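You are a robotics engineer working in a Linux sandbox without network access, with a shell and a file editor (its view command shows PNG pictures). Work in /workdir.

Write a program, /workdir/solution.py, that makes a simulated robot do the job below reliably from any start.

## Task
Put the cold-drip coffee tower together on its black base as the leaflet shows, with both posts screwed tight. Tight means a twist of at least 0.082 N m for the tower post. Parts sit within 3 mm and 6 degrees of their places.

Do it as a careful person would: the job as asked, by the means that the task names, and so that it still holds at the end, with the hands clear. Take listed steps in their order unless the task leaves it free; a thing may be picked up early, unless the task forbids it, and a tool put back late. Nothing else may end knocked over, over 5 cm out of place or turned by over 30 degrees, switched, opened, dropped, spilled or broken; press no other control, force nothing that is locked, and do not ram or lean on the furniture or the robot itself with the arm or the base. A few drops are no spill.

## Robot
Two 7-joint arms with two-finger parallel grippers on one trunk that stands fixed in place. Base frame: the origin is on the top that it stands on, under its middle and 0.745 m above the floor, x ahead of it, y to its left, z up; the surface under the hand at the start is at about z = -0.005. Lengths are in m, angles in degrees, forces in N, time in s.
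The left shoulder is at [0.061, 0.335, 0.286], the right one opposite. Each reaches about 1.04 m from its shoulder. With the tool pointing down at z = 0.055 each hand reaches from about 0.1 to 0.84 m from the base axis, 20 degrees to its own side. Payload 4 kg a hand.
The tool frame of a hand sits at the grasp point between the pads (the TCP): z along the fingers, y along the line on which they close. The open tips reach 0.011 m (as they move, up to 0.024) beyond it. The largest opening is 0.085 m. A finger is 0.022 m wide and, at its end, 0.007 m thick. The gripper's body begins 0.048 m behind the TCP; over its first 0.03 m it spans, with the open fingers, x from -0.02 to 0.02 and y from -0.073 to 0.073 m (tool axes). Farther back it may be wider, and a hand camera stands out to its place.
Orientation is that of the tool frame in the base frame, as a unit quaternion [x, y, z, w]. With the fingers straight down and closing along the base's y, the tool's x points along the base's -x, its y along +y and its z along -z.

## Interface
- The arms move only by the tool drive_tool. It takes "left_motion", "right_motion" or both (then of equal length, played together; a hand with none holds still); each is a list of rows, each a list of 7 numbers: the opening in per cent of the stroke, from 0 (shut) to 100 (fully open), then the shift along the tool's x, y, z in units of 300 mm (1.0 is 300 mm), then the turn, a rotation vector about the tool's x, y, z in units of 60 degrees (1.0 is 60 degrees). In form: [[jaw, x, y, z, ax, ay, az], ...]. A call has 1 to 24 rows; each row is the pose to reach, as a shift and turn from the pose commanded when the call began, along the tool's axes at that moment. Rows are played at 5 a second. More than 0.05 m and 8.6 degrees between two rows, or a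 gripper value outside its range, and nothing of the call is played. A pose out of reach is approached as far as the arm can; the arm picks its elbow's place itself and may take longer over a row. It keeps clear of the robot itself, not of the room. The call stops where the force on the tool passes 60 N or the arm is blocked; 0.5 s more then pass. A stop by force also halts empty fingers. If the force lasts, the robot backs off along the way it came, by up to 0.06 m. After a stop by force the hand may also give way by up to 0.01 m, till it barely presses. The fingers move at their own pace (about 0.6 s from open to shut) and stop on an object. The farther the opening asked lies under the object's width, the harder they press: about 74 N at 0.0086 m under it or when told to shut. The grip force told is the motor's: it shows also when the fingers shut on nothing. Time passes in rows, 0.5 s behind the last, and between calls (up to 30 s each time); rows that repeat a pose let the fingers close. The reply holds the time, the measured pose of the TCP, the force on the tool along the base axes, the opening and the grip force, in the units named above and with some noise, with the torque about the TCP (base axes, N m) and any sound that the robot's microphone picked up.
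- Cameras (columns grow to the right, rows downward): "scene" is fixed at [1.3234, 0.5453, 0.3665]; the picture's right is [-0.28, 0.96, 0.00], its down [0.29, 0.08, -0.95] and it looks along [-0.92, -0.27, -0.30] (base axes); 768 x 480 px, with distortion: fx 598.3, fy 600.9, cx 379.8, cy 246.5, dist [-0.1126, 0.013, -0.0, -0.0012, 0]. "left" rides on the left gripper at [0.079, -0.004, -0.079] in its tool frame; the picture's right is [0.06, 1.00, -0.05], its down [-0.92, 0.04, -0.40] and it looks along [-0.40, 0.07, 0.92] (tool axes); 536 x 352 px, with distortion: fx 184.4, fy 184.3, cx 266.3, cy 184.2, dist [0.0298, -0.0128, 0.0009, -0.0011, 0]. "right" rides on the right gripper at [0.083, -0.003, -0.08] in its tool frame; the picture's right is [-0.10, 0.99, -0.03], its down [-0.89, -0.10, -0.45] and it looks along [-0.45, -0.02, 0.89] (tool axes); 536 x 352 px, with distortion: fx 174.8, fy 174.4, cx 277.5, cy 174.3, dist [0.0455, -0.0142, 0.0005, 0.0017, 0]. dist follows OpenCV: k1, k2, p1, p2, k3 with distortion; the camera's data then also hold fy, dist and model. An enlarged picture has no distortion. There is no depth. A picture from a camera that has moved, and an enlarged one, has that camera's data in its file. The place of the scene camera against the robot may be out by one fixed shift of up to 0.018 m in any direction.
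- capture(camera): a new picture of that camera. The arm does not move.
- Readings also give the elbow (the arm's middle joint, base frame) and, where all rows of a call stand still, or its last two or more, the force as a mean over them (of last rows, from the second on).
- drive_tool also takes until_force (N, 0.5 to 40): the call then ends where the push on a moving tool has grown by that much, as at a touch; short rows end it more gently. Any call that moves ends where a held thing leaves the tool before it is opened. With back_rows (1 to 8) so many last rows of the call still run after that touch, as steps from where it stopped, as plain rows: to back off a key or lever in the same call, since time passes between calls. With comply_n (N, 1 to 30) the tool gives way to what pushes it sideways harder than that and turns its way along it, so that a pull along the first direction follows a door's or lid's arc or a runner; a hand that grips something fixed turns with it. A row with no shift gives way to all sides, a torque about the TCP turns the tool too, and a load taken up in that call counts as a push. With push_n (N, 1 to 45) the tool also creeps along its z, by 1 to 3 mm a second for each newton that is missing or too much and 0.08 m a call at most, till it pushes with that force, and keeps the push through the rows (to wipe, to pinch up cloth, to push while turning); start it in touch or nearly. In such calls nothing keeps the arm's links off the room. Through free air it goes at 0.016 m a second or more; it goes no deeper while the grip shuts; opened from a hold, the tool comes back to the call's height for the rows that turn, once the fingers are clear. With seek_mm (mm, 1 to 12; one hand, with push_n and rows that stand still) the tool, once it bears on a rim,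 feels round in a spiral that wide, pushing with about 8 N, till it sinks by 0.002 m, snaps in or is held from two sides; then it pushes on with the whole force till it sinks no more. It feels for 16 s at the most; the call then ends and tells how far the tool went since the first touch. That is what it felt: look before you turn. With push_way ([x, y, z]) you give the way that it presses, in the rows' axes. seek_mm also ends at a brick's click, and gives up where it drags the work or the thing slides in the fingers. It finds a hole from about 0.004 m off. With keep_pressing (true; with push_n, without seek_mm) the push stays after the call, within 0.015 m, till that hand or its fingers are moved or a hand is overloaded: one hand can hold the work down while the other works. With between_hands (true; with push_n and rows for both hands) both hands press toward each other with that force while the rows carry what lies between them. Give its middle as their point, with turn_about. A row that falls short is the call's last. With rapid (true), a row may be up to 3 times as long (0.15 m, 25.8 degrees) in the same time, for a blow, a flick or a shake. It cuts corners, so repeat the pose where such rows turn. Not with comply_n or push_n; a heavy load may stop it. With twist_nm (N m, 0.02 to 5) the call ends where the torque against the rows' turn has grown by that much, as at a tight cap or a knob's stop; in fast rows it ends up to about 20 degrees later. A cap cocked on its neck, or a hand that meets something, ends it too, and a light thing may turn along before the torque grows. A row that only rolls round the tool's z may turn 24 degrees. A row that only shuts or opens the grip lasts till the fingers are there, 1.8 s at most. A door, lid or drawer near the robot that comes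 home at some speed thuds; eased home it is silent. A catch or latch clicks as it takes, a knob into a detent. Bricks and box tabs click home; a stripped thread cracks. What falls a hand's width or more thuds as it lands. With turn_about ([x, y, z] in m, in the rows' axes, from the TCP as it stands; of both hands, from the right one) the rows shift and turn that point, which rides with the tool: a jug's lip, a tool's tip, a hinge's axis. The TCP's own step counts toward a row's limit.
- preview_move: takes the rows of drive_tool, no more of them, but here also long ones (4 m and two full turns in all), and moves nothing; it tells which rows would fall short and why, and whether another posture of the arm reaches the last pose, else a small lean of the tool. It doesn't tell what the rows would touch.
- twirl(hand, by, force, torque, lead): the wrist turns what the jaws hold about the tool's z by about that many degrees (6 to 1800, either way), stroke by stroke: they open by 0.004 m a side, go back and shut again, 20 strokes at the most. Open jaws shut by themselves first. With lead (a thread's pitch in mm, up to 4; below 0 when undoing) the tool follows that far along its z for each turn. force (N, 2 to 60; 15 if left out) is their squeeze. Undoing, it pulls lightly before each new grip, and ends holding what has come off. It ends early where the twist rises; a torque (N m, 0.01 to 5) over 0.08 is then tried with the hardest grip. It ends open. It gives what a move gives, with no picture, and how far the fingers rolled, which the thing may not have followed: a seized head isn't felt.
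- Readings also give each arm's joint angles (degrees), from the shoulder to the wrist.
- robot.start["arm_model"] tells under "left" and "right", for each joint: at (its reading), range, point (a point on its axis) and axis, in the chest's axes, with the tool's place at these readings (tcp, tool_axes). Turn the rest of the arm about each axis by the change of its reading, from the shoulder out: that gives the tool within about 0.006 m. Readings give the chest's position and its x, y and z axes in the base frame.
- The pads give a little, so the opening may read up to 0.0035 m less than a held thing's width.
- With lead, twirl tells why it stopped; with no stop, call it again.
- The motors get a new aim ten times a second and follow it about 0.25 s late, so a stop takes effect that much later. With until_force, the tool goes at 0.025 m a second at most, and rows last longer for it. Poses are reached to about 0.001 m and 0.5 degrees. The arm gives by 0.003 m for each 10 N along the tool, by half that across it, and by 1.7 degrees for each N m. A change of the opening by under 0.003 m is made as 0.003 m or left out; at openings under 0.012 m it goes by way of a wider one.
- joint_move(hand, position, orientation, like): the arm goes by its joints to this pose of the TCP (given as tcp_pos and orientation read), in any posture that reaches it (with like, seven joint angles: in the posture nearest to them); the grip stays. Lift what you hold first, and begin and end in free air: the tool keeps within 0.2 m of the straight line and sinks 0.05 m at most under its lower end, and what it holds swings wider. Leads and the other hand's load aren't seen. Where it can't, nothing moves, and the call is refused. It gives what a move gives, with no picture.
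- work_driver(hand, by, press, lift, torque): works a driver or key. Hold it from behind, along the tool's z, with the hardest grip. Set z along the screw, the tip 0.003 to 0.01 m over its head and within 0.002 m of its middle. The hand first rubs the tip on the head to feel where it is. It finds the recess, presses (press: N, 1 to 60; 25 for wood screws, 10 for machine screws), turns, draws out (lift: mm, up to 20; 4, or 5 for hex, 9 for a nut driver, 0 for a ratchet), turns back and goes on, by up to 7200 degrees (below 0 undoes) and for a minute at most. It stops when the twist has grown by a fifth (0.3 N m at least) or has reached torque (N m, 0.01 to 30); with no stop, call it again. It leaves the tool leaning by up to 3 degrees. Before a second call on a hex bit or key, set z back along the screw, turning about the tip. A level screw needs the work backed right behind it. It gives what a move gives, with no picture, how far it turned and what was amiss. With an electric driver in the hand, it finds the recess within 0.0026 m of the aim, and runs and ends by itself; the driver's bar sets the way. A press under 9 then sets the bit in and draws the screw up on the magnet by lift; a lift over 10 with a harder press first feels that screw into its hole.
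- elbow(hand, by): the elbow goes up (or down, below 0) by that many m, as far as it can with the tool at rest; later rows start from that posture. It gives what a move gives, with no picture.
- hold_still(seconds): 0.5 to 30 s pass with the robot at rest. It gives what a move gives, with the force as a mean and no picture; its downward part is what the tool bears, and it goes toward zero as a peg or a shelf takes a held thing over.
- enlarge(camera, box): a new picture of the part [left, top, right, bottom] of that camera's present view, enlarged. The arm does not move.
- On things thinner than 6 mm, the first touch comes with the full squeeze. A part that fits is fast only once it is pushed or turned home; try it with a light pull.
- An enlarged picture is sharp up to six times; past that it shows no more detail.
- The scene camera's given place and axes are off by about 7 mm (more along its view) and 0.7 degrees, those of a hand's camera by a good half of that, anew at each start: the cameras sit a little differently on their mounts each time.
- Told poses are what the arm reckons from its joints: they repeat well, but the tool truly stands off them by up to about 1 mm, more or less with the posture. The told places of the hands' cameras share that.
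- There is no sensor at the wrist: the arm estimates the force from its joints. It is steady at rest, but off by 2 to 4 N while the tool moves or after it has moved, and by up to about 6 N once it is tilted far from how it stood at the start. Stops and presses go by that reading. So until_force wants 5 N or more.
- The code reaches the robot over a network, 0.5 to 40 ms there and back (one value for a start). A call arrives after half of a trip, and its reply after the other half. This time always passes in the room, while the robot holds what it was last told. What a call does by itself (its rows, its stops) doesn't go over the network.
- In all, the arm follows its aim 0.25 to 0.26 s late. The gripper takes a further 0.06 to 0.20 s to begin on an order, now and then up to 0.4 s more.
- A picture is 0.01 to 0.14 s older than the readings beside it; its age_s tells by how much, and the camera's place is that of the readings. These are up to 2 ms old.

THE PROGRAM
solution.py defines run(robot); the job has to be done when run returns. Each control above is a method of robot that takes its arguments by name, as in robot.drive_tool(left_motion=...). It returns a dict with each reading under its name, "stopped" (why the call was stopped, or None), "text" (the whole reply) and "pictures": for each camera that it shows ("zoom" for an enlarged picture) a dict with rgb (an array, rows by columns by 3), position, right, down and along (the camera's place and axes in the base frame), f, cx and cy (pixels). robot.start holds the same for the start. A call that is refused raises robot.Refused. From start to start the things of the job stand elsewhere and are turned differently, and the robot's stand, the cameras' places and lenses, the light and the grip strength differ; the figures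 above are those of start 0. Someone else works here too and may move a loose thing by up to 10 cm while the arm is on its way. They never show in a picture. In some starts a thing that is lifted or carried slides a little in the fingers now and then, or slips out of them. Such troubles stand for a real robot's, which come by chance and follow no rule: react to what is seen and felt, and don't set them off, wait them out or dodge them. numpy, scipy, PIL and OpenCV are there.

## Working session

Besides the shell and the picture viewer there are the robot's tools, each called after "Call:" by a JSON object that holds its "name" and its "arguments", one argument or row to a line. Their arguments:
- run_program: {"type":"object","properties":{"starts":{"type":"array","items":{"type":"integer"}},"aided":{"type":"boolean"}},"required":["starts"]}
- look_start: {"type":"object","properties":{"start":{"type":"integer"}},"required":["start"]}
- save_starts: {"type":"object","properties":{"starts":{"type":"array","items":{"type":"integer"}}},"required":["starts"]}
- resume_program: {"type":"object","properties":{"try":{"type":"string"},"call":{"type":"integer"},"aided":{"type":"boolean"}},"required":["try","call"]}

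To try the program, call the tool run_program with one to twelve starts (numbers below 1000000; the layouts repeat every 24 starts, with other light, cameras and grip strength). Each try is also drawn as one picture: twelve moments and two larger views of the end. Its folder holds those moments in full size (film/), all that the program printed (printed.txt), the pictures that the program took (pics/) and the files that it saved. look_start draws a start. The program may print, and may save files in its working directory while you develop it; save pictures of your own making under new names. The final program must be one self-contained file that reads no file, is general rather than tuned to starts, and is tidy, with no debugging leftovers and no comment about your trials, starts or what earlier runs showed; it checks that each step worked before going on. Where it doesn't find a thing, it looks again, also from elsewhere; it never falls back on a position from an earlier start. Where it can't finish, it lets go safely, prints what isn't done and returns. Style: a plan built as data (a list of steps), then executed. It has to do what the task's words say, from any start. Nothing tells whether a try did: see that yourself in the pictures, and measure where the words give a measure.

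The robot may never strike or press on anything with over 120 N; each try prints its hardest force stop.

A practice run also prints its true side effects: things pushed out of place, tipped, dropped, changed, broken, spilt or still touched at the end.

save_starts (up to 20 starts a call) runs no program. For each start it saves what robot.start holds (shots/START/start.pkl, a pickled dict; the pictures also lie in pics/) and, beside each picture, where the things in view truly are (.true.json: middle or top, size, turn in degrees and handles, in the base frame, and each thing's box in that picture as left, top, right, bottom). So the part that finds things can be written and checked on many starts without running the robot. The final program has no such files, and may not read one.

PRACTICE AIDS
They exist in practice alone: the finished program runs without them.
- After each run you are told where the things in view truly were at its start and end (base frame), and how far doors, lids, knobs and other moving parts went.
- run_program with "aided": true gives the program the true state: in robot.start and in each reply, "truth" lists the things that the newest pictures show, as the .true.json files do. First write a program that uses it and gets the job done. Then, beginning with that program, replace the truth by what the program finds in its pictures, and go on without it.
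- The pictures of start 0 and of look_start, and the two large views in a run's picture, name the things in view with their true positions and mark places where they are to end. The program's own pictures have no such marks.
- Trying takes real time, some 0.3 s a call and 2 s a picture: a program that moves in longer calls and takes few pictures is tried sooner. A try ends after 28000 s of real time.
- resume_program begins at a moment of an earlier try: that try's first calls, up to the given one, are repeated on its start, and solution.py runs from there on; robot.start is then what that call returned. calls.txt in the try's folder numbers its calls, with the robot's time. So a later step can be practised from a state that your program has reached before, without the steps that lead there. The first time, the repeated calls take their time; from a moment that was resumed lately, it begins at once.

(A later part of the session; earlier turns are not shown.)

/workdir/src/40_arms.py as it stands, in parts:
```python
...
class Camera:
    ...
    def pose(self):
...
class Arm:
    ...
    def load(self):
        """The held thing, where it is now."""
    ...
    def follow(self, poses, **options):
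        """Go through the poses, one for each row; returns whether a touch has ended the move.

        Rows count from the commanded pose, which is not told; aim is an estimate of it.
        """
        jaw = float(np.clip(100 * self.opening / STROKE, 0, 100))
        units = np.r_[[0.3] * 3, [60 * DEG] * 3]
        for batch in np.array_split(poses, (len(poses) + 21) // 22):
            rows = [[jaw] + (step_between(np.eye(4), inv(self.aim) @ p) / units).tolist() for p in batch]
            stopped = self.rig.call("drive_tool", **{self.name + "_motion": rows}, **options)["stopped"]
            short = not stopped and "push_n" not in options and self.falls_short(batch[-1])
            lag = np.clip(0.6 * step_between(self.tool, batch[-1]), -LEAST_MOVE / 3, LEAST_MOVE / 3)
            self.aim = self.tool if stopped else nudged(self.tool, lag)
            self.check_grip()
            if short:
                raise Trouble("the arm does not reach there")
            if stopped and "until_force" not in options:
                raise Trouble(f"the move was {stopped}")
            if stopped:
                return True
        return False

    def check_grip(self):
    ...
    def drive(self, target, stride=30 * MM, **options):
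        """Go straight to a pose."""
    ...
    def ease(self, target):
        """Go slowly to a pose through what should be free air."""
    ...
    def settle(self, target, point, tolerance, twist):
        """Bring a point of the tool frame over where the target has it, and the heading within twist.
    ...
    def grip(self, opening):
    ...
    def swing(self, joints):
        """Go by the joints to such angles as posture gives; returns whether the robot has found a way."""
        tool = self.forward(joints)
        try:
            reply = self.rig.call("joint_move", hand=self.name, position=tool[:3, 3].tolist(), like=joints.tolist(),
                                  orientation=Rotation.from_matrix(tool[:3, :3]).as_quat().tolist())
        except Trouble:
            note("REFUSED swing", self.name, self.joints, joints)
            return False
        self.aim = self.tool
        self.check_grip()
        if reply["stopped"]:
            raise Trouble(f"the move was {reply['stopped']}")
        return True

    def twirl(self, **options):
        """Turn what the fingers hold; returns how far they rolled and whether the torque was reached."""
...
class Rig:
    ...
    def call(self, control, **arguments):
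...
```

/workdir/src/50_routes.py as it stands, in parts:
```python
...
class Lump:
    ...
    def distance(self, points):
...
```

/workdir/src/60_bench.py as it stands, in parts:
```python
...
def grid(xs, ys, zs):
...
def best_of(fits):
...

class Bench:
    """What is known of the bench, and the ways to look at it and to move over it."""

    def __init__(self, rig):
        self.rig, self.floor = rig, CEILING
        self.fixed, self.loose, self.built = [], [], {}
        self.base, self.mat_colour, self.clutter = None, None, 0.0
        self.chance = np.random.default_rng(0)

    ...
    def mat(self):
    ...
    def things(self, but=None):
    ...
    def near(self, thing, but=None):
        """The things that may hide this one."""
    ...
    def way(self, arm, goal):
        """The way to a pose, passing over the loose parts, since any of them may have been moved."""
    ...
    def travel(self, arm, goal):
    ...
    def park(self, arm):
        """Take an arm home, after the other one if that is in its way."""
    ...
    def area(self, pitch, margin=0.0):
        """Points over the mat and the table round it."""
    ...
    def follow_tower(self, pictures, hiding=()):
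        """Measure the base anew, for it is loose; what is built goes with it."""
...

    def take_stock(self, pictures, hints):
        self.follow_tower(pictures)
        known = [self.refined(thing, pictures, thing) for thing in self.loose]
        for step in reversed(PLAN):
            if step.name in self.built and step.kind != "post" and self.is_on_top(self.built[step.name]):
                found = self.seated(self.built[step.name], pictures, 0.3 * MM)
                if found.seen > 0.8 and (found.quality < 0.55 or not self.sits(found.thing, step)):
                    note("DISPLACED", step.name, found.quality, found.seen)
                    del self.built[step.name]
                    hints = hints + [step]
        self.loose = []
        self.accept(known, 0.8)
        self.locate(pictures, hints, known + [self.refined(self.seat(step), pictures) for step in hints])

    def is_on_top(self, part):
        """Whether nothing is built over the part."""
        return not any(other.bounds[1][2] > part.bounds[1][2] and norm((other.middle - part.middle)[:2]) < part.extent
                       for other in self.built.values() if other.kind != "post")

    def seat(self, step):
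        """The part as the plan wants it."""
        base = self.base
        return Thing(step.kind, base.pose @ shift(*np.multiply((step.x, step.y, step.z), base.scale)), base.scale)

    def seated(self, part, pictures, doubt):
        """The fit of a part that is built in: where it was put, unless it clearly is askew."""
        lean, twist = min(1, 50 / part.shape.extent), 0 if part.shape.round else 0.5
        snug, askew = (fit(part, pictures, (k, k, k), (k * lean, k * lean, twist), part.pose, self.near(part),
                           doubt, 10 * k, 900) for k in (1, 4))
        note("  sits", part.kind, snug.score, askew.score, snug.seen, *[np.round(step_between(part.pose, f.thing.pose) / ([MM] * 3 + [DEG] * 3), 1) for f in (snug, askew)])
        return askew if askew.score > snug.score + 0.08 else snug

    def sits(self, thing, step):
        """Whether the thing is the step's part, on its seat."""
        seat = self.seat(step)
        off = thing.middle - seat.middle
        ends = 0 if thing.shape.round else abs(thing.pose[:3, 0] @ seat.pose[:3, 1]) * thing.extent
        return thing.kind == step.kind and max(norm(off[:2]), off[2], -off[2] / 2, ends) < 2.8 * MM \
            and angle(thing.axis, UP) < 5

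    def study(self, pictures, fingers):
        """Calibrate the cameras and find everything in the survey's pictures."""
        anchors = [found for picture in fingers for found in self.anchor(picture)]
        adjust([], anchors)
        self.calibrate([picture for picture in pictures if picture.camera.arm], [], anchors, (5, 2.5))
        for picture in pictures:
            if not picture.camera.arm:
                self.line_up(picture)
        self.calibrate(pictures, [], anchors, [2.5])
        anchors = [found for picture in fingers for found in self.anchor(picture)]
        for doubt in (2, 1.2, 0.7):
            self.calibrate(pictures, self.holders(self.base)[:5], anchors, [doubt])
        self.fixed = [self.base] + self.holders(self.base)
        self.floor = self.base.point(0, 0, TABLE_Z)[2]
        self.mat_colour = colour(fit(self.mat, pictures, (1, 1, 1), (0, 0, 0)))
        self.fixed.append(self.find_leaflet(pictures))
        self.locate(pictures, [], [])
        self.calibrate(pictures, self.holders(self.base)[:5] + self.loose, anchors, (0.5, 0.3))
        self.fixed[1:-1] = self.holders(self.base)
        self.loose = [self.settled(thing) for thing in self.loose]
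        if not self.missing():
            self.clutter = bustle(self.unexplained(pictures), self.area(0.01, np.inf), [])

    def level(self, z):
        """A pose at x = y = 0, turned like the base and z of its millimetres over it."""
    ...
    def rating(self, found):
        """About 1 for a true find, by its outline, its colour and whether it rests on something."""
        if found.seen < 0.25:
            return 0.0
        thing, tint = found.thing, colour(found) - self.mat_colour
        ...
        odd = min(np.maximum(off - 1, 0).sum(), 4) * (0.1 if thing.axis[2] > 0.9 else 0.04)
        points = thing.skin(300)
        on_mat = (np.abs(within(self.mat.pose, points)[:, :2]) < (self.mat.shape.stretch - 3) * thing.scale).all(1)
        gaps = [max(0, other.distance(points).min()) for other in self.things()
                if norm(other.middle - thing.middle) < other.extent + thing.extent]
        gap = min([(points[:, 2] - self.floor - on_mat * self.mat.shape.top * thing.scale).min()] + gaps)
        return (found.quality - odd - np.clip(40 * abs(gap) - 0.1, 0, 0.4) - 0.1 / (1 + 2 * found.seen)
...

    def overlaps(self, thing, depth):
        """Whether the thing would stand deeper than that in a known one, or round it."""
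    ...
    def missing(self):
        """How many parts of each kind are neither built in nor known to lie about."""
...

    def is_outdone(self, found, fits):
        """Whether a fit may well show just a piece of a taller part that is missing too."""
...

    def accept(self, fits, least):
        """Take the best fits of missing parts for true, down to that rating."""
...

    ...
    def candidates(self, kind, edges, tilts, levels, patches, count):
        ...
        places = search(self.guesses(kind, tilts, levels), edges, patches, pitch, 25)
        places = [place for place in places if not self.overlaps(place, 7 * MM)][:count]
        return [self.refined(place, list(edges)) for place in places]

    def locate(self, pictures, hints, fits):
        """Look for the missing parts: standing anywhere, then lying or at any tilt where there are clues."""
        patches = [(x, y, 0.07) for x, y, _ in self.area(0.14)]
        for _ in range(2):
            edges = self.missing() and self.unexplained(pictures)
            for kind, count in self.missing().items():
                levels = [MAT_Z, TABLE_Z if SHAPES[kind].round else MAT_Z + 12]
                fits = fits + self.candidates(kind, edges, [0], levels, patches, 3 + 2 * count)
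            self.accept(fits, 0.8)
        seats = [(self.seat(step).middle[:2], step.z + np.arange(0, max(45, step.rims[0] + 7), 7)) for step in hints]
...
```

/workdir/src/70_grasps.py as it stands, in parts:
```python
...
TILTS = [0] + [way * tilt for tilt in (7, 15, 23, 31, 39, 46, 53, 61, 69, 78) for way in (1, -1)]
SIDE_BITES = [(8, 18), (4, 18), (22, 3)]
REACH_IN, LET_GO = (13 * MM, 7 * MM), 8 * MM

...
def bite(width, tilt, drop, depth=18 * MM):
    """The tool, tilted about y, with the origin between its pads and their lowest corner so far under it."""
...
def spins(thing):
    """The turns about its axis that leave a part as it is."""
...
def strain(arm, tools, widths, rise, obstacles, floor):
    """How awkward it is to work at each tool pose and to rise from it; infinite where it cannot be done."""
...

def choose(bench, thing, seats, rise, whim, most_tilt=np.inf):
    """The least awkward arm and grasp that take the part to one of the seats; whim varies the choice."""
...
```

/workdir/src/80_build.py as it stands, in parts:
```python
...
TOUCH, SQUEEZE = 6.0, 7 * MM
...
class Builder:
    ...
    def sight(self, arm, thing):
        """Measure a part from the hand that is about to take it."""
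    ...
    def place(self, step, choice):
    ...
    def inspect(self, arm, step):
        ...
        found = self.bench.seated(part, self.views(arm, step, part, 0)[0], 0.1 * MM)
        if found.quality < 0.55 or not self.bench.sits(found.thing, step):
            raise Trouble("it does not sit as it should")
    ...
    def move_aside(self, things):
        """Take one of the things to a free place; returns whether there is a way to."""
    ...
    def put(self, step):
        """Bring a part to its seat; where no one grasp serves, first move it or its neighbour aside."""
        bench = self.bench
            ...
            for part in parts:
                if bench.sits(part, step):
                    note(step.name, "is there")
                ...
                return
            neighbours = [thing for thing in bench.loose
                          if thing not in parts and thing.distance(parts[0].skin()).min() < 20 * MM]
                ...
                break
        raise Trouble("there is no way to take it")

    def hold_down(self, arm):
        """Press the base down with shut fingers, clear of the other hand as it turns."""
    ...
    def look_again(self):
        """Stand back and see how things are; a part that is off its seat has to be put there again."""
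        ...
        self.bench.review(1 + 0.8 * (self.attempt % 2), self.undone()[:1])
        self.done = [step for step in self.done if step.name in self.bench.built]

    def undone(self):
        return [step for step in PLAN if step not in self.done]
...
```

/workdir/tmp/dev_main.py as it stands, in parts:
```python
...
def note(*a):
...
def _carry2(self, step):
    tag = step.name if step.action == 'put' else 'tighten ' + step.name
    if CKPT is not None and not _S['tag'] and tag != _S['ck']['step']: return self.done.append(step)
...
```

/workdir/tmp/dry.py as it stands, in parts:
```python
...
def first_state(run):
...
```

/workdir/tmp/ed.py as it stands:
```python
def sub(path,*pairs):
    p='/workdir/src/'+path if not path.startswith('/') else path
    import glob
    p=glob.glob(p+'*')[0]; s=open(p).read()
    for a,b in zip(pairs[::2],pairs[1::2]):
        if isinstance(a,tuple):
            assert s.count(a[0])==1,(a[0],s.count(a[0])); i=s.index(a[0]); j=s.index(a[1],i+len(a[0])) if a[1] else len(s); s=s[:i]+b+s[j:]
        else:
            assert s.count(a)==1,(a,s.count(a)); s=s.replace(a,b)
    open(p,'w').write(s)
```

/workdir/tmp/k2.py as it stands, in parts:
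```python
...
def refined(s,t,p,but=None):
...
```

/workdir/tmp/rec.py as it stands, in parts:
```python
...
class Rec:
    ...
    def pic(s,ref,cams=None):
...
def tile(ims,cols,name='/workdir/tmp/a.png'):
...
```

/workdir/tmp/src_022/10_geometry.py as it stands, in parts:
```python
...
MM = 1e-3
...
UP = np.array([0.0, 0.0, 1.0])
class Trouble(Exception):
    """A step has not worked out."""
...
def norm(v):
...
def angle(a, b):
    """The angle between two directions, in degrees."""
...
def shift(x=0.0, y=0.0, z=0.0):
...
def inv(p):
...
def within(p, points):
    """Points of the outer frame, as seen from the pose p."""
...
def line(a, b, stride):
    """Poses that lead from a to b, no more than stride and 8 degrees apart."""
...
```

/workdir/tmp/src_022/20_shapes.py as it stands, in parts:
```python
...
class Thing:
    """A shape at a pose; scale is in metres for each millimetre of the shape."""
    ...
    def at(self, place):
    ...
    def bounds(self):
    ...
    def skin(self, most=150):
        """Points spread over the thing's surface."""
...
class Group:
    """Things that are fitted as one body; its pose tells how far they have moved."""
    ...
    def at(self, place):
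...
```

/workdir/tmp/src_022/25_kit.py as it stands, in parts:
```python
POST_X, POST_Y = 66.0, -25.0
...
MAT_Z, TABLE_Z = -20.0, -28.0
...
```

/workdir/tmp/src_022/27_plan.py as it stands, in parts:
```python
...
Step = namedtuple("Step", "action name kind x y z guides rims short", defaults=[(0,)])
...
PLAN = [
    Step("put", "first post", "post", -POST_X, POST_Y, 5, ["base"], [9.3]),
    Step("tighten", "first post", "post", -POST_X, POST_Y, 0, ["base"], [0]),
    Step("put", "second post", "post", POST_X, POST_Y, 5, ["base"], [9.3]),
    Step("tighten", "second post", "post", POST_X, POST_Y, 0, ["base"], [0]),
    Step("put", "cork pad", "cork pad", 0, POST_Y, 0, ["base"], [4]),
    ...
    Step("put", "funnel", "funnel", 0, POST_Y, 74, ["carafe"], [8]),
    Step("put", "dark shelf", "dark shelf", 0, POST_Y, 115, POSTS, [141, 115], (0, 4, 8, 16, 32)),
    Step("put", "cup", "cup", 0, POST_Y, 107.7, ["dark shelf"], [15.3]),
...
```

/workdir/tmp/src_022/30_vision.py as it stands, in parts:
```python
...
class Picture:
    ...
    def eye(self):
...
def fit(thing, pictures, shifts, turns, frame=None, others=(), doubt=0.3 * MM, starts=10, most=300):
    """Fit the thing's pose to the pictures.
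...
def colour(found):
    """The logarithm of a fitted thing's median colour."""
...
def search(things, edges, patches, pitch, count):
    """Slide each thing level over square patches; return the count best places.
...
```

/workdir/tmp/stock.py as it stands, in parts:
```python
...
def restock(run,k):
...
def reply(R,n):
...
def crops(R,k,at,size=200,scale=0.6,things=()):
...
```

```bash
cd /workdir && grep -A1 -E "^\[(79[0-4])\]" runs/023_start21/replies.txt | sed -e 's/right_[^|]*| //g' -e 's/chest[^|]*| //g' -e 's/left_\(moment\|elbow\|wrist\)[^|]*| //g' | cut -c1-520; grep -H "travel" runs/023*/log.txt | awk '{s=$0; sub(/.*\[/,"",s); sub(/\]/,"",s); split(s,a," "); if (a[3]*a[3]>400) print}'
```

```text
[790] drive_tool {'left_motion': (3, [46.45, 15.52, -0.1, -58.27, 0.0, 0.0, 0.0])} 
    t: 1200.0 | left_tcp_pos: [0.6891, -0.0317, 0.1534] | left_orientation: [0.945, -0.298, 0.124, 0.04] | left_grip_width: 0.0533 | left_grasp_force: 50.0 | left_joint angles: [28.7, 54.3, -1.2, 50.2, -0.7, 60.5, 6.1] | left joints allow a turn about the tool's z of: [190.0, -200.0] | chest axes: [[1.0, 0.0, 0.0], [0.0, 1.0, 0.0], [0.0, 0.0, 1.0]]
[791] joint_move {'hand': 'left', 'position': [0.6728168147884508, -0.08252667049582427, 0.29529956090398224], 'like': [34.04066002737291, 40.575383111820145, 0.0, 57.00291473386984, 0.28089860898871866, 52.69583172538122, -7.866279850524032], 'orientation': [0.9412231319380143, -0.21976836712159736, 0.24035454126852068, 0.08961347671584363]} 
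    t: 1201.3 | left_tcp_pos: [0.6815, -0.062, 0.2077] | left_orientation: [0.949, -0.253, 0.176, 0.061] | left_grip_width: 0.0461 | left_grasp_force: 0.1 | left_joint angles: [31.8, 48.4, 0.0, 54.2, -1.1, 55.9, -1.5] | heard: thud | stopped (left hand): the held thing left the tool; the commanded pose is now the measured one
[792] drive_tool {'left_motion': (5, [46.45, 43.82, 3.21, -111.67, -0.0, -0.0, 0.0])} 
    t: 1202.9 | left_tcp_pos: [0.6802, -0.0614, 0.3532] | left_orientation: [0.946, -0.253, 0.192, 0.065] | left_grip_width: 0.0461 | left_grasp_force: 0.1 | left_joint angles: [31.9, 45.8, 0.2, 33.6, -1.0, 77.3, -1.8] | left joints allow a turn about the tool's z of: [180.0, -180.0] | chest axes: [[1.0, 0.0, 0.0], [0.0, 1.0, 0.0], [0.0, 0.0, 1.0]]
[793] hold_still {'seconds': 1} 
    t: 1204.4 | left_tcp_pos: [0.6802, -0.0614, 0.3534] | left_orientation: [0.946, -0.253, 0.192, 0.065] | left_mean force: [-0.19, -1.96, 1.25] | left_grip_width: 0.0461 | left_grasp_force: 0.1 | left_joint angles: [31.9, 45.7, 0.2, 33.6, -1.0, 77.2, -1.8] | chest axes: [[1.0, 0.0, 0.0], [0.0, 1.0, 0.0], [0.0, 0.0, 1.0]]
[794] drive_tool {'left_motion': (1, [46.45, -0.31, -0.12, -0.54, -0.08, 0.25, 0.01])} 
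    t: 1205.2 | left_tcp_pos: [0.6805, -0.0612, 0.3545] | left_orientation: [0.946, -0.253, 0.192, 0.065] | left_grip_width: 0.0461 | left_grasp_force: 0.1 | left_joint angles: [31.9, 45.8, 0.2, 33.4, -1.0, 77.4, -1.8] | left joints allow a turn about the tool's z of: [190.0, -180.0] | chest axes: [[1.0, 0.0, 0.0], [0.0, 1.0, 0.0], [0.0, 0.0, 1.0]]
runs/023_start11/log.txt:[171 319s 746r]    travel right 1 [ 18.   1.  28.   1. -10.   1.   9.]
runs/023_start11/log.txt:[234 515s 1073r]    travel right 1 [14.  0. 22.  1. -9.  0.  8.]
runs/023_start19/log.txt:[176 346s 879r]    travel right 2 [ 32.   4.  49.   1. -16.   2.  15.]
runs/023_start21/log.txt:[173 338s 839r]    travel right 1 [18.  1. 28.  1. -9.  0.  9.]
runs/023_start21/log.txt:[238 552s 1260r]    travel right 2 [14.  1. 23.  1. -9.  1.  8.]
runs/023_start22/log.txt:[175 324s 816r]    travel right 1 [ 19.   1.  31.   1. -12.   1.  10.]
runs/023_start22/log.txt:[237 517s 1204r]    travel right 2 [ 15.   1.  25.   1. -11.   1.   9.]
runs/023_start22/log.txt:[869 1210s 2863r]    travel left 2 [-23.   1. -22.  -1.   0.   0.   0.]
runs/023_start8/log.txt:[274 411s 988r]    travel right 2 [ 33.   4.  50.   1. -17.   2.  16.]
runs/023_start8/log.txt:[339 602s 1341r]    travel right 2 [ 29.   3.  44.   1. -15.   2.  14.]
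```

```bash
cd /workdir/tmp && awk '/\[491 /{p=1} p' ../runs/023_start8/log.txt | grep -v "alike\|found\|travel\|clue\|sits\|tower\|settled" | cut -c1-150 | head -60; python - <<'E'
from stock import *
R=Rec('023_start8'); ims=crops(R,1,(0.612,0.055,0.01),220,0.6)[:6]+crops(R,3,(0.546,0.036,0.011),220,0.9)[:6]
tile(ims,6)
E
```

```text
[491 738s 1504r] cork pad aside left 0 1.88
[496 764s 1518r]   sight 0.09 1.00 0.06 [ 1.3  4.6 -0.1]
[496 764s 1518r] TROUBLE put the cork pad it is not where it was
[603 844s 1603r] cork pad aside left 0 3.19
[608 863s 1614r]   sight 0.71 1.00 0.67 [-0.6 -0.3 -0.1]
[611 865s 1615r]   sight 0.72 1.00 0.65 [0.2 0.1 0.2]
[614 868s 1617r]   grip 54.40 54.39
[616 870s 1619r]   held 0.78 0.79 0.89 [-0.12  0.4   0.14 -0.04 -0.08  0.  ]
[616 870s 1619r]   set down [546.  35.   5.] 0.00
[620 877s 1625r]   lower 3.00 [-0.3   1.1   2.92] False [0.5 0.  2.2]
[621 879s 1628r]   lower -15.00 [-0.21  0.55  0.52] True [1.2 0.5 2.9]
[623 881s 1631r] cork pad aside left 7 2.66
[627 890s 1636r]   sight 0.81 1.00 0.88 [-0.3  0.5  0.1]
[630 892s 1638r]   sight 0.79 1.00 0.83 [ 0.3 -0.3 -0.1]
[632 894s 1639r]   grip 54.40 54.39
[634 896s 1641r]   held 0.80 0.80 0.89 [ 0.04  1.02  0.14 -0.01  0.17 -0.  ]
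[634 896s 1641r]   set down [546.  35.   5.] 0.00
[638 904s 1647r]   lower 3.00 [0.07 0.04 3.49] False [1.7 0.1 2.2]
[639 906s 1650r]   lower -15.00 [ 0.37 -0.46  0.39] True [ 1.8 -0.2  1.4]
[641 908s 1653r] cork pad aside left 7 2.66
[645 915s 1658r]   sight 0.80 1.00 0.81 [-0.2  0.2  0.1]
[648 917s 1659r]   sight 0.79 1.00 0.80 [-0.2 -0.  -0.1]
[650 919s 1661r]   grip 54.40 54.39
[652 921s 1663r]   held 0.83 0.83 0.90 [0.38 0.66 0.03 0.01 0.17 0.  ]
[652 921s 1663r]   set down [546.  35.   5.] 0.00
[656 927s 1668r]   lower 3.00 [-1.46  0.45  2.75] False [1.9 0.  1.4]
[657 929s 1670r]   lower -15.00 [-0.75  0.4   0.25] True [1.1 0.1 2.2]
[659 931s 1675r] cork pad aside left 7 3.13
[663 940s 1680r]   sight 0.82 1.00 0.90 [-1.1 -0.   0.4]
[666 942s 1682r]   sight 0.79 1.00 0.82 [ 0.1  0.2 -0. ]
[669 946s 1685r]   grip 53.60 54.39
[671 948s 1687r]   held 0.81 0.81 0.85 [0.03 0.13 0.23 0.   0.25 0.  ]
[671 948s 1687r]   set down [546.  35.   5.] 0.00
[675 956s 1694r]   lower 3.00 [0.44 0.12 2.71] False [1.3 1.  1.9]
[676 957s 1697r]   lower -15.00 [ 0.85 -0.53  0.61] True [0.6 0.5 1.8]
[678 960s 1698r] TROUBLE put the cork pad there is no way to take it
[788 1048s 2127r] cork pad aside left 15 4.65
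[793 1087s 2147r]   sight 0.80 1.00 0.86 [-0.6 -0.2  0.5]
[796 1089s 2149r]   sight 0.79 1.00 0.81 [ 0.2 -0.  -0.1]
[799 1092s 2152r]   grip 54.40 54.39
[801 1094s 2154r]   held 0.82 0.82 0.89 [-0.02  0.4   0.21  0.03  0.25  0.01]
[801 1094s 2154r]   set down [546.  35.   5.] 0.00
[805 1101s 2161r]   lower 3.00 [0.47 0.02 3.09] False [ 0.9 -0.4  0.9]
[806 1103s 2164r]   lower -15.00 [ 0.47 -0.18  0.49] True [ 0.6 -0.4  2.2]
[808 1105s 2167r] cork pad aside right -7 3.46
[816 1121s 2177r]   sight 0.73 1.00 0.71 [ 0.9 -0.3  0.3]
[819 1123s 2178r]   sight 0.76 1.00 0.79 [-0.2 -0.  -0.1]
[821 1126s 2181r]   grip 53.60 54.39
[823 1127s 2183r]   held 0.75 0.75 0.82 [-0.04  0.44  0.19  0.01 -0.12 -0.  ]
[823 1127s 2184r]   set down [546.  35.   5.] 0.00
[827 1134s 2190r]   lower 3.00 [-0.14 -0.18  1.59] False [2.7 0.1 2.5]
[828 1136s 2194r]   lower -15.00 [0.86 0.42 0.59] True [2.  0.3 2.4]
[830 1138s 2197r] cork pad aside right 0 3.43
[833 1141s 2199r]   sight 0.73 1.00 0.75 [0.2 0.  0.2]
[836 1143s 2201r]   sight 0.77 1.00 0.82 [ 0.1 -0.1 -0. ]
[839 1147s 2204r]   grip 53.60 54.39
[841 1148s 2206r]   held 0.76 0.76 0.84 [ 0.01  0.76  0.    0.01 -0.15 -0.  ]
[841 1148s 2206r]   set down [546.  35.   5.] 0.00
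[845 1155s 2212r]   lower 3.00 [ 1.28 -0.35  2.48] False [ 1.9 -0.9  2.8]
[846 1157s 2215r]   lower -15.00 [1.33 0.47 0.58] True [ 2.5 -1.1  4.2]
```

View /workdir/tmp/a.png

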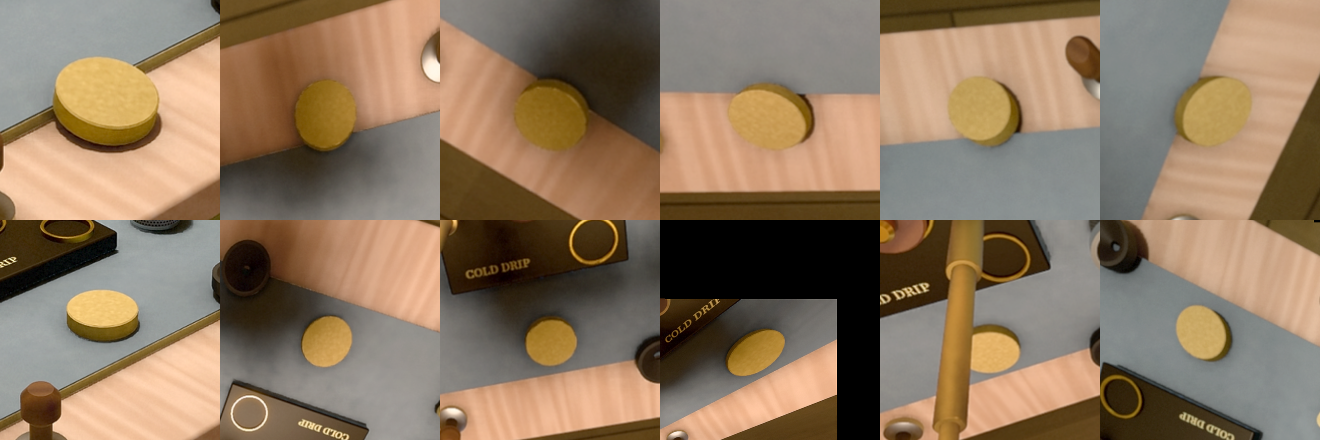

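```bash
cd /workdir/tmp && cat > e4.py <<'E'
from ed import sub
sub('40_',
'''        self.aim = self.tool
        self.check_grip()
        if reply["stopped"]:''','''        if reply["stopped"]:
            self.rig.call("hold_still", seconds=0.5)
        self.aim = self.tool
        self.check_grip()
        if reply["stopped"]:''')
sub('27_','''    Step("put", "dark shelf"''','''    Step("centre", "carafe", "carafe", 0, POST_Y, 14, ["base", "cork pad"], [0]),
    Step("put", "dark shelf"''')
sub('60_',
('    def take_stock(','    def seat('),
'''    def take_stock(self, pictures, hints):
        """Find the loose parts, then see whether those on top of the tower still sit."""
        self.follow_tower(pictures)
        known = [self.refined(thing, pictures, thing) for thing in self.loose]
        known += [self.refined(Thing(kind, thing.pose, thing.scale), pictures, thing)
                  for kind in self.missing() for thing in self.loose if thing.shape.round]
        self.loose = []
        self.accept(known, 0.8)
        self.locate(pictures, hints, known)
        if "funnel" in self.built:
            self.follow_carafe(pictures)
        for step in reversed(PLAN):
            part = self.built.get(step.name)
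            if part and step.action == "put" and step.kind != "post" and self.is_on_top(part):
                found = self.seated(part, pictures, 0.3 * MM)
                if found.seen > 0.8 and (found.quality < 0.55 or not sits(found.thing, part)):
                    note("DISPLACED", step.name, found.quality, found.seen)
                    del self.built[step.name]
                    self.locate(pictures, hints + [step], [])

    def follow_carafe(self, pictures):
        """Measure the carafe and its funnel anew, for a jolt makes them slide on the pad."""
        parts = [self.built["carafe"], self.built["funnel"]]
        others = [other for other in self.near(parts[0]) if other not in parts]
        still, *slid = (fit(Group(parts, shift(*start * MM)), pictures, (2, 2, 0), (0, 0, 0), parts[0].pose, others)
                        for start in grid((0, -6, 6, -12, 12), (0, -6, 6, -12, 12), 0))
        found = best_of(slid) if best_of(slid).score > still.score + 0.05 else still
        note("  carafe", still.score, found.score, found.seen, np.round(found.thing.pose[:2, 3] / MM, 1))
        for part in parts if found.score > 0.33 else []:
            part.pose = found.thing.pose @ part.pose

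    def is_on_top(self, part):
        """Whether nothing lies over the part."""
        return not any(other.bounds[1][2] > part.bounds[1][2] and norm((other.middle - part.middle)[:2]) < part.extent
                       for other in [*self.loose, *self.built.values()] if other.kind != "post")

''',
('    def sits(self','    def study('),
'''    def is_off_centre(self, step):
        return norm((self.built[step.name].middle - self.seat(step).middle)[:2]) > 2 * MM

''',
'class Bench:','''def sits(thing, seat):
    """Whether the thing is the part that the seat stands for, and in its place."""
    off = thing.middle - seat.middle
    ends = 0 if thing.shape.round else abs(thing.pose[:3, 0] @ seat.pose[:3, 1]) * thing.extent
    return (thing.kind == seat.kind and max(norm(off[:2]), off[2], -off[2] / 2, ends) < 2.8 * MM
            and angle(thing.axis, UP) < 5)


class Bench:''',
('    def is_outdone(','    def accept('),
'''    def next_best(self, thing, fits):
        """The rating of the thing's kind at the best other free place, or what a part yet unseen is worth."""
        return max([0.6] + [self.rating(found) for found in fits
                            if found.thing.kind == thing.kind and self.missing()[thing.kind] == 1
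                            and norm(found.thing.middle - thing.middle) > 20 * MM
                            and not self.overlaps(found.thing, 6 * MM)])

    def is_outdone(self, found, fits):
        """Whether another missing part is likelier at that place; a fit may show just a piece of a taller part."""
        thing = found.thing
        rivals = [rival for rival in fits if rival.thing.kind != thing.kind and rival.thing.kind in self.missing()
                  and norm((rival.thing.middle - thing.middle)[:2]) < 8 * MM and self.rating(rival) > 0.58]
        lead, *leads = (self.rating(one) - self.next_best(one.thing, fits)
                        + 0.2 * np.sign(one.thing.shape.top - thing.shape.top) for one in [found] + rivals)
        return any(other > lead for other in leads)

''',
'''        places = [place for place in places if not self.overlaps(place, 7 * MM)][:count]
        return [self.refined(place, list(edges)) for place in places]
''','''        places = [place for place in places if not self.overlaps(place, 7 * MM)][:count]
        return [self.refined(self.lifted(place), list(edges)) for place in places]

    def lifted(self, thing):
        """The thing raised onto the mat, if it is sunk into it."""
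        depth = self.level(MAT_Z)[2, 3] - thing.skin()[:, 2].min()
        return thing.at(shift(z=max(0, depth) * (self.on_mat(thing.skin()).mean() > 0.6)) @ thing.pose)

    def on_mat(self, points):
        """Which of the points lie over the mat."""
        return (np.abs(within(self.mat.pose, points)[:, :2]) < (self.mat.shape.stretch - 3) * self.mat.scale).all(1)
''',
'''        on_mat = (np.abs(within(self.mat.pose, points)[:, :2]) < (self.mat.shape.stretch - 3) * thing.scale).all(1)
''','''        ground = self.floor + self.on_mat(points) * self.mat.shape.top * thing.scale
''',
'(points[:, 2] - self.floor - on_mat * self.mat.shape.top * thing.scale).min()','(points[:, 2] - ground).min()',
'''        patches = [(x, y, 0.07) for x, y, _ in self.area(0.14)]
''','''        patches = [(x, y, 0.07) for x, y, _ in self.area(0.14)]
        fits = fits + [self.refined(self.seat(step), pictures) for step in hints]
''')
sub('80_',
'not self.bench.sits(found.thing, step)','not sits(found.thing, self.bench.seat(step))',
'if bench.sits(part, step):','if sits(part, seat):',
('            neighbours = [thing','                break\n        raise Trouble("there is no way to take'),
'''            strays, neighbours = ([thing for thing in bench.loose if thing not in parts
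                                   and thing.distance(place.skin()).min() < 20 * MM] for place in (seat, parts[0]))
            if not any(self.move_aside(things) for things in (strays, parts, neighbours)):
''',
'first move it or its neighbour aside','first move it, or what is in the way, aside',
'''    def hold_down(self''','''    def centre(self, step):
        """Take a part that has slid under the shelf from the side, and move it back onto its seat."""
        bench, part = self.bench, self.bench.built[step.name]
        if not bench.is_off_centre(step):
            return
        home = shift(*(bench.seat(step).middle - part.middle)[:2])
        arm, hold, width = side_grasp(bench, part, 1.5 * self.attempt)
        bench.park(self.rig.other(arm))
        arm.opening = width + REACH_IN[0]
        bench.travel(arm, part.pose @ hold @ STAND_OFF)
        arm.ease(part.pose @ hold)
        self.sight(arm, part)
        arm.settle(part.pose @ hold, (0, 0, 0), 0.4 * MM, 0.5)
        arm.grip(width - SQUEEZE)
        start = arm.tool
        arm.ease(shift(z=3 * MM) @ start)
        arm.settle(shift(z=3 * MM) @ home @ start, (0, 0, 0), 0.3 * MM, 0.5)
        arm.drive(shift(z=start[2, 3] - arm.tool[2, 3] - MM) @ arm.tool, 1.1 * MM, until_force=TOUCH)
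        arm.grip(width + LET_GO)
        arm.drive(arm.tool @ STAND_OFF, 10 * MM)
        self.look_again()
        if step.name not in bench.built or bench.is_off_centre(step):
            raise Trouble("it does not sit as it should")

    def hold_down(self''',
'''        self.done = [step for step in self.done if step.name in self.bench.built]
''','''        self.done = [step for step in self.done if step.name in self.bench.built
                     and not (step.action == "centre" and self.bench.is_off_centre(step))]
''')
sub('70_','def choose(','''def side_grasp(bench, thing, whim):
    """The arm, the tool's pose in the part's frame and the width, to reach a part under a shelf along the fingers."""
    width, options = 2 * thing.shape.radius * thing.scale, []
    holds = np.concatenate([spins(thing) @ shift(z=0.6 * thing.shape.top * thing.scale) @ bite(width, tilt, 20 * MM, 10 * MM)
                            for tilt in TILTS if abs(tilt) > 35])
    for arm in bench.rig.arms.values():
        costs = sum(strain(arm, thing.pose @ holds @ back, (width, width + REACH_IN[0]), 0, bench.things(thing), bench.floor)
                    for back in [np.eye(4), *line(np.eye(4), STAND_OFF, 15 * MM)])
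        options += [(cost + whim * bench.chance.random(), arm, hold) for cost, hold in zip(costs, holds) if cost < np.inf]
    for cost, arm, hold in sorted(options, key=lambda option: option[0])[:20]:
        if bench.way(arm, thing.pose @ hold @ STAND_OFF):
            note("centre", arm.name, cost, len(options), np.round(hold[:3, 2], 2), np.round(hold[:3, 0], 2))
            return arm, hold, width
    raise Trouble("there is no way to reach it")


def choose(''','REACH_IN, LET_GO =','STAND_OFF = shift(z=-0.09)\nREACH_IN, LET_GO =')
E
python e4.py && python - <<'E'
from stock import *
L=[]; lib.note=lambda *a:print(*a) if a[0] not in ('found','   alike') else None
B,P=restock('023_start22',0); print(list(B.built),B.missing())
st=[s for s in PLAN if s.action=='centre'][0]; print(B.is_off_centre(st), B.built['carafe'].middle/MM)
t=time.time(); side_grasp(B,B.built['carafe'],0); print(time.time()-t)
E
```

```text
  tower 0.5809467091146323 6.471990259844326 [ 0.22  0.07 -0.   -0.   -0.    0.15]
  carafe 0.33706936860245906 0.5921118630026783 4.344649107403365 [4.7 4.8]
  sits tamper 0.6742153609933695 0.6755606496776642 7.495424345834801 [-0.3 -0.8  0.3 -0.1 -0.2 -0. ] [-0.2 -0.8  0.3 -0.1 -0.3 -0. ]
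['first post', 'second post', 'cork pad', 'tamper', 'carafe', 'funnel'] Counter()
True [434.77 -18.87  65.27]
centre left 8.155126495965163 26 [ 0.15 -0.86 -0.48] [-0.08  0.48 -0.87]
0.5098485946655273
```

```bash
cd /workdir/tmp && cat > e5.py <<'E'
from ed import sub
sub('80_',('''        arm.ease(part.pose @ hold)
        self.sight(arm, part)''','        self.look_again()\n        if step.name not'),
'''        try:
            arm.ease(part.pose @ hold)
            self.sight(arm, part)
            arm.settle(part.pose @ hold, (0, 0, 0), 0.4 * MM, 0.5)
            arm.grip(width - SQUEEZE)
            start = arm.tool
            arm.ease(shift(z=3 * MM) @ start)
            arm.settle(shift(z=3 * MM) @ home @ start, (0, 0, 0), 0.3 * MM, 0.5)
            arm.drive(shift(z=start[2, 3] - arm.tool[2, 3] - MM) @ arm.tool, 1.1 * MM, until_force=TOUCH)
        finally:
            arm.grip(width + REACH_IN[0])
            arm.drive(arm.tool @ STAND_OFF, 10 * MM)
''')
E
python e5.py; cat > k3.py <<'E'
from dry import *
for f in sorted(glob.glob('st_0*.pkl')):
    B=first_state(f[3:-4]); out=[]; lib.note=lambda *a:out.append('%s%.0f/%d'%(a[1][0],a[2],a[3]))
    if B.missing(): continue
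    for st in PLAN:
        if st.action=='put':
            B.built[st.name]=B.seat(st); B.loose.remove([t for t in B.loose if t.kind==st.kind][0])
            if st.name in('funnel','dark shelf','basket','lid'):
                c=B.built['carafe']; d=shift(*np.random.randn(2)*4*MM); fu=B.built['funnel']; c.pose=d@c.pose; fu.pose=d@fu.pose
                try: side_grasp(B,c,0)
                except Trouble: out.append('NONE%s'%np.round(within(B.base.pose,c.middle)[:2]/MM))
                c.pose=inv(d)@c.pose; fu.pose=inv(d)@fu.pose
    print(f[3:-4],*out,flush=True)
E
python k3.py & python sv.py 023_start8 021_start8 023_start11 023_start21 023_start23; wait
```

```text
018_start0 l7/42 l8/35 l9/23 l8/21
018_start1 l13/6 l8/36 l8/18 l7/16
018_start10 l7/29 l8/28 l8/23 l11/13
018_start18 l8/36 l8/30 l8/22 l8/21
018_start2 l9/30 l10/23 l8/18 l10/13
018_start20 l10/22 l9/20 l8/17 l8/18
018_start3 l9/24 l11/18 l9/15 l11/12
018_start5 l8/28 l10/20 l10/7 l9/14
021_start12 l8/33 l9/30 l8/22 l8/21
021_start13 l7/32 l9/18 l8/21 l7/25
021_start14 l8/31 l8/25 l9/14 l8/17
021_start15 l10/26 l9/24 l12/11 l9/11
021_start16 l9/30 l9/20 l10/14 l9/15
022_start17 l8/32 l10/26 l8/20 l8/20
022_start19 l9/22 l10/22 l8/16 l8/17
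022_start22 l7/30 l8/22 l8/24 l10/13
022_start6 l8/30 l10/22 l8/26 l8/20
022_start7 l9/19 l10/17 l8/17 l9/18
022_start9 l7/40 l8/12 l8/18 l8/19
8 54s [] [] 507
8 55s [] [] 531
11 51s [] [] 531
21 55s [] [] 531
23 53s [] [] 554
```

```bash
cd /workdir/tmp && python - <<'E' > stocks.txt
import glob,re
out=[]
for r in sorted(glob.glob('/workdir/runs/02[123]_*')):
    import pickle
    n=0
    try: f=open(r+'/rec.pkl','rb')
    except: continue
    last=None; ks=[]
    while 1:
        try: x=pickle.load(f)
        except Exception: break
        if x[0]=='stock':
            key=(tuple(x[1]['hints']) if all(isinstance(h,str) for h in x[1]['hints']) else len(x[1]['built']),len(x[1]['built']))
            if key!=last and x[1].get('truth'): ks.append(n)
            last=key; n+=1
    m=re.search(r'(\d+)_start(\d+)',r); out+=['%d/%s/%d'%(int(m[1]),m[2],k) for k in ks]
print('\n'.join(out))
E
wc -l stocks.txt; cat > reg.sh <<'E'
(python sv.py 0 > s0 2>&1; awk 'NR%2==0' stocks.txt | xargs -n 6 python t2.py >> s0 2>&1) &
(python sv.py 1 > s1 2>&1; awk 'NR%2==1' stocks.txt | xargs -n 6 python t2.py >> s1 2>&1); wait
E
bash reg.sh
```

```text
82 stocks.txt
Still running in the background as job /tmp/bash_jobs.1000/5731333c6d29 (pid 18633).
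```

```bash
sleep 570; cd /workdir/tmp; cat s0 s1 | cut -c1-220
```

```text
0 42s [] [] 412
10 48s [] [] 487
2 51s [] [] 489
3 47s [] [] 541
12 51s [] [] 599
14 61s [] [] 599
16 58s [] [] 599
19 67s [] [] 825
6 55s [] [] 825
8 56s [] [] 825
11 54s [] [] 825
21 58s [] [] 825
23 60s [] [] 825
021_start12 3 19s [] [] {} 1123
021_start13 0 21s [] [] {} 1123
021_start13 2 30s [] [] {} 1228
021_start13 9 20s [] [] {} 1228
021_start13 11 25s ['spreader 0.75'] [] {} 1228
021_start14 1 119s ['spreader 0.82'] [] {} 1228
021_start14 7 369s ('WRONG', 'dark shelf', [0.429, -0.024, 0.132], 0, None) [] [] {'dark shelf': 1} 939
021_start15 1 10s ['tamper 0.82'] [] {} 967
021_start15 3 8s [] [] {} 967
021_start15 5 15s [] [] {} 1062
021_start15 11 14s [] [] {} 1062
021_start15 13 10s [] [] {} 1062
021_start16 1 9s [] [] {} 894
021_start16 3 26s [] [] {} 894
021_start16 5 12s [] [] {} 894
021_start16 7 11s [] [] {} 894
021_start16 9 11s [] [] {} 1065
021_start8 0 13s [] [] {} 1065
022_start17 0 15s ['funnel 0.79'] [] {} 1116
022_start17 2 11s [] [] {} 1116
022_start17 19 8s [] [] {} 1116
022_start6 0 10s [] [] {} 1135
022_start6 2 7s [] [] {} 1135
022_start6 5 13s [] [] {} 1381
022_start6 8 9s [] [] {} 1059
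022_start6 26 8s [] [] {} 1066
022_start7 1 7s [] [] {} 1066
022_start7 3 12s [] [] {} 1225
022_start7 7 7s [] [] {} 1225
022_start9 1 7s [] [] {} 1225
022_start9 3 20s ['cup 0.82'] [] {} 966
022_start9 6 24s [] [] {} 966
022_start9 8 19s [] [] {} 1082
023_start11 0 24s [] [] {} 1082
023_start11 2 17s [] [] {} 1082
023_start19 0 13s [] [] {} 1082
023_start21 0 9s [] [] {} 703
023_start21 3 6s [] [] {} 703
1 44s [] ['funnel 0.85'] 429
18 48s [] [] 504
20 55s [] ['lid 0.82'] 733
5 45s [] [] 733
13 50s [] [] 733
15 114s [] [] 787
17 74s [] ['lid 0.83', 'funnel 0.80'] 787
22 67s [] [] 787
7 58s [] [] 787
9 59s [] [] 787
19 71s [] [] 787
22 73s [] [] 787
8 63s [] [] 787
021_start12 0 26s [] [] {} 1081
021_start12 4 302s [] ['carafe'] {} 1291
021_start13 1 59s [] [] {} 1291
021_start13 3 91s ('WRONG', 'spreader', [0.039, 0.429, 0.007], 0, None) [] [] {'spreader': 1} 1291
021_start13 10 34s ('WRONG', 'spreader', [0.039, 0.429, 0.007], 0, ([36.0, 430.0, 5.0], 0)) [] [] {} 1291
021_start14 0 12s [] [] {} 1291
021_start14 6 402s ('WRONG', 'dark shelf', [0.429, -0.024, 0.132], 0, None) [] [] {'dark shelf': 1} 938
```

```bash
cd /workdir/tmp; cat > k4.py <<'E'
from stock import *
R=Rec(sys.argv[1]); d=R.stocks[int(sys.argv[2])]; B=load(R,d); cams={}; P=[R.pic(r,cams) for r in d['pics']]
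print(list(B.built),[h if isinstance(h,str) else h[0] for h in d['hints']],B.missing())
B.follow_tower(P)
for t in d['truth']:
    if norm(np.subtract(t['centre'],B.base.middle)[:2])<0.13: print(t['name'],t['centre'],t['tilt'])
for s in PLAN:
    if s.name==sys.argv[3]:
        f=B.refined(B.seat(s),P); print(f.quality,B.rating(f),f.seen,colour(f)-B.mat_colour,B.overlaps(f.thing,3*MM),f.thing.middle)
E
python k4.py 021_start14 6 "dark shelf";python k4.py 021_start12 4 "funnel"; sleep 400; tail -n +21 s1 | cut -c1-220; tail -n 3 s0
```

```text
['first post', 'second post', 'cork pad', 'tamper', 'carafe', 'funnel', 'pale shelf'] ['valve'] Counter({'valve': 1})
  tower 0.62 5.01 [ 0.03  0.33  0.   -0.   -0.    0.07]
cork pad [0.43, -0.024, 0.026] 0
coffee tamper [0.437, 0.06, 0.046] 0
small carafe [0.43, -0.023, 0.064] 0
funnel top [0.43, -0.023, 0.099] 0
dark tower shelf [0.429, -0.024, 0.132] 0
pale tower shelf [0.429, -0.023, 0.241] 0
drip valve [0.429, -0.024, 0.24] 0
tower post [0.388, 0.023, 0.141] 0
tower post [0.471, -0.07, 0.141] 0
0.8918279193348256 0.8161558129366321 4.744385414164841 [-0.5  -1.03 -2.8 ] False [ 0.43 -0.02  0.13]
['first post', 'second post', 'cork pad', 'tamper', 'carafe'] ['funnel'] Counter({'funnel': 1})
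  tower 0.66 6.45 [-1.67  0.21  0.    0.    0.   -0.01]
cork pad [0.437, -0.011, 0.026] 0
coffee tamper [0.434, 0.073, 0.046] 0
small carafe [0.43, -0.008, 0.065] 0
funnel top [0.43, -0.008, 0.099] 0
post knob [0.341, -0.049, 0.013] 0
tower post [0.39, 0.031, 0.141] 0
tower post [0.483, -0.052, 0.141] 0
1.1908893920049586 1.1854595024599028 8.708323367615403 [-1.18 -1.46 -2.12] True [ 0.43 -0.01  0.1 ]
021_start15 0 16s [] [] {} 973
021_start15 2 20s [] [] {} 1022
023_start22 1 95s ('WRONG', 'cork pad', [0.43, -0.023, 0.026], 0, ([419.0, -66.0, 47.0], 87)) ('WRONG', 'carafe', [0.434, -0.019, 0.065], 0, ([436.0, -19.0, 56.0], 0)) ['funnel 0.81', 'cork pad 0.59'] [] {} 883
023_start23 1 8s [] [] {} 883
023_start8 1 22s ['lid 0.79'] [] {} 883
```

```bash
cd /workdir; sleep 420; tail -n +21 tmp/s1 | cut -c1-220; sed -i "s/else 'tighten ' + step.name/else step.action + ' ' + step.name/" tmp/dev_main.py; python tmp/mk.py run=023_start22 step="dark shelf" until=basket; sed -n 410,422p runs/023_start22/calls.txt | cut -c1-100
```

```text
021_start15 0 16s [] [] {} 973
021_start15 2 20s [] [] {} 1022
021_start15 4 420s ('WRONG', 'funnel', [0.565, 0.118, 0.029], 90, None) ['basket 0.77'] ['funnel', 'carafe'] {'funnel': 1} 1130
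021_start15 10 17s [] [] {} 1130
021_start15 12 16s [] [] {} 1130
021_start16 0 13s [] [] {} 899
021_start16 2 17s [] [] {} 973
021_start16 4 14s [] [] {} 973
021_start16 6 20s [] [] {} 973
021_start16 8 23s [] [] {} 973
021_start16 10 9s [] [] {} 973
resume at call 374
410 766.1 s drive_tool
411 768.5 s drive_tool
412 771.6 s drive_tool
413 772.9 s drive_tool
414 774.5 s drive_tool
415 776.6 s joint_move
416 778.8 s joint_move
417 780.9 s joint_move
418 780.9 s enlarge
419 780.9 s enlarge
420 781.0 s enlarge
421 781.0 s enlarge
422 781.0 s enlarge
```

Call:
{"name": "resume_program", "arguments": {
  "try": "023_start22",
  "call": 417,
  "aided": true
}}

```text
start 22: the program ran to its end; ended at 1064 s after 278 calls; force stops 0; side effects: none; picture: runs/024_start22/film.png
truly, at the start (base frame, m): cork pad middle [0.279, 0.078, 0.007], turned 124.0 degrees; coffee tamper middle [0.609, 0.134, 0.019], turned -19.0 degrees; small carafe middle [0.137, 0.066, 0.028], turned 143.0 degrees; funnel top middle [0.454, 0.198, 0.01], turned 53.0 degrees; dark tower shelf middle [0.649, -0.162, 0.016], turned 129.0 degrees; pale tower shelf middle [0.734, -0.087, 0.016], turned 130.0 degrees; brewing cup middle [0.325, 0.226, 0.032], turned 126.0 degrees; filter basket middle [0.372, 0.273, 0.025], turned -47.0 degrees; water spreader middle [0.323, 0.344, 0.009], turned -162.0 degrees; post knob middle [0.658, -0.284, 0.013], turned 176.0 degrees; post knob middle [0.492, -0.152, 0.013], turned 95.0 degrees; drip valve middle [0.201, 0.294, 0.024], turned 139.0 degrees; water flask middle [0.176, 0.152, 0.041], turned -86.0 degrees; flask lid middle [0.361, 0.13, 0.015], turned -163.0 degrees; tower post middle [0.502, -0.187, 0.122], turned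 56.0 degrees; tower post middle [0.594, -0.252, 0.122], turned 28.0 degrees
truly, at the end (base frame, m): cork pad middle [0.43, -0.023, 0.026], turned 51.0 degrees; coffee tamper middle [0.43, 0.06, 0.046], turned -1.0 degrees; small carafe middle [0.43, -0.025, 0.065], turned 109.0 degrees; funnel top middle [0.43, -0.024, 0.099], turned -9.0 degrees; dark tower shelf middle [0.429, -0.024, 0.133], turned -43.0 degrees; pale tower shelf middle [0.735, -0.088, 0.016], turned 130.0 degrees; brewing cup middle [0.43, -0.023, 0.153], turned 56.0 degrees; filter basket middle [0.373, 0.271, 0.025], turned -47.0 degrees; water spreader middle [0.324, 0.343, 0.009], turned -162.0 degrees; post knob middle [0.659, -0.286, 0.013], turned 176.0 degrees; post knob middle [0.493, -0.153, 0.013], turned 95.0 degrees; drip valve middle [0.202, 0.293, 0.024], turned 139.0 degrees; water flask middle [0.177, 0.15, 0.041], turned -86.0 degrees; flask lid middle [0.362, 0.129, 0.015], turned -163.0 degrees; tower post middle [0.383, 0.019, 0.142], turned -156.0 degrees; tower post middle [0.475, -0.067, 0.142], turned 172.0 degrees
Could not put the dark shelf: it is not where it was.
calls 652 sim 1064s real 335s
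```

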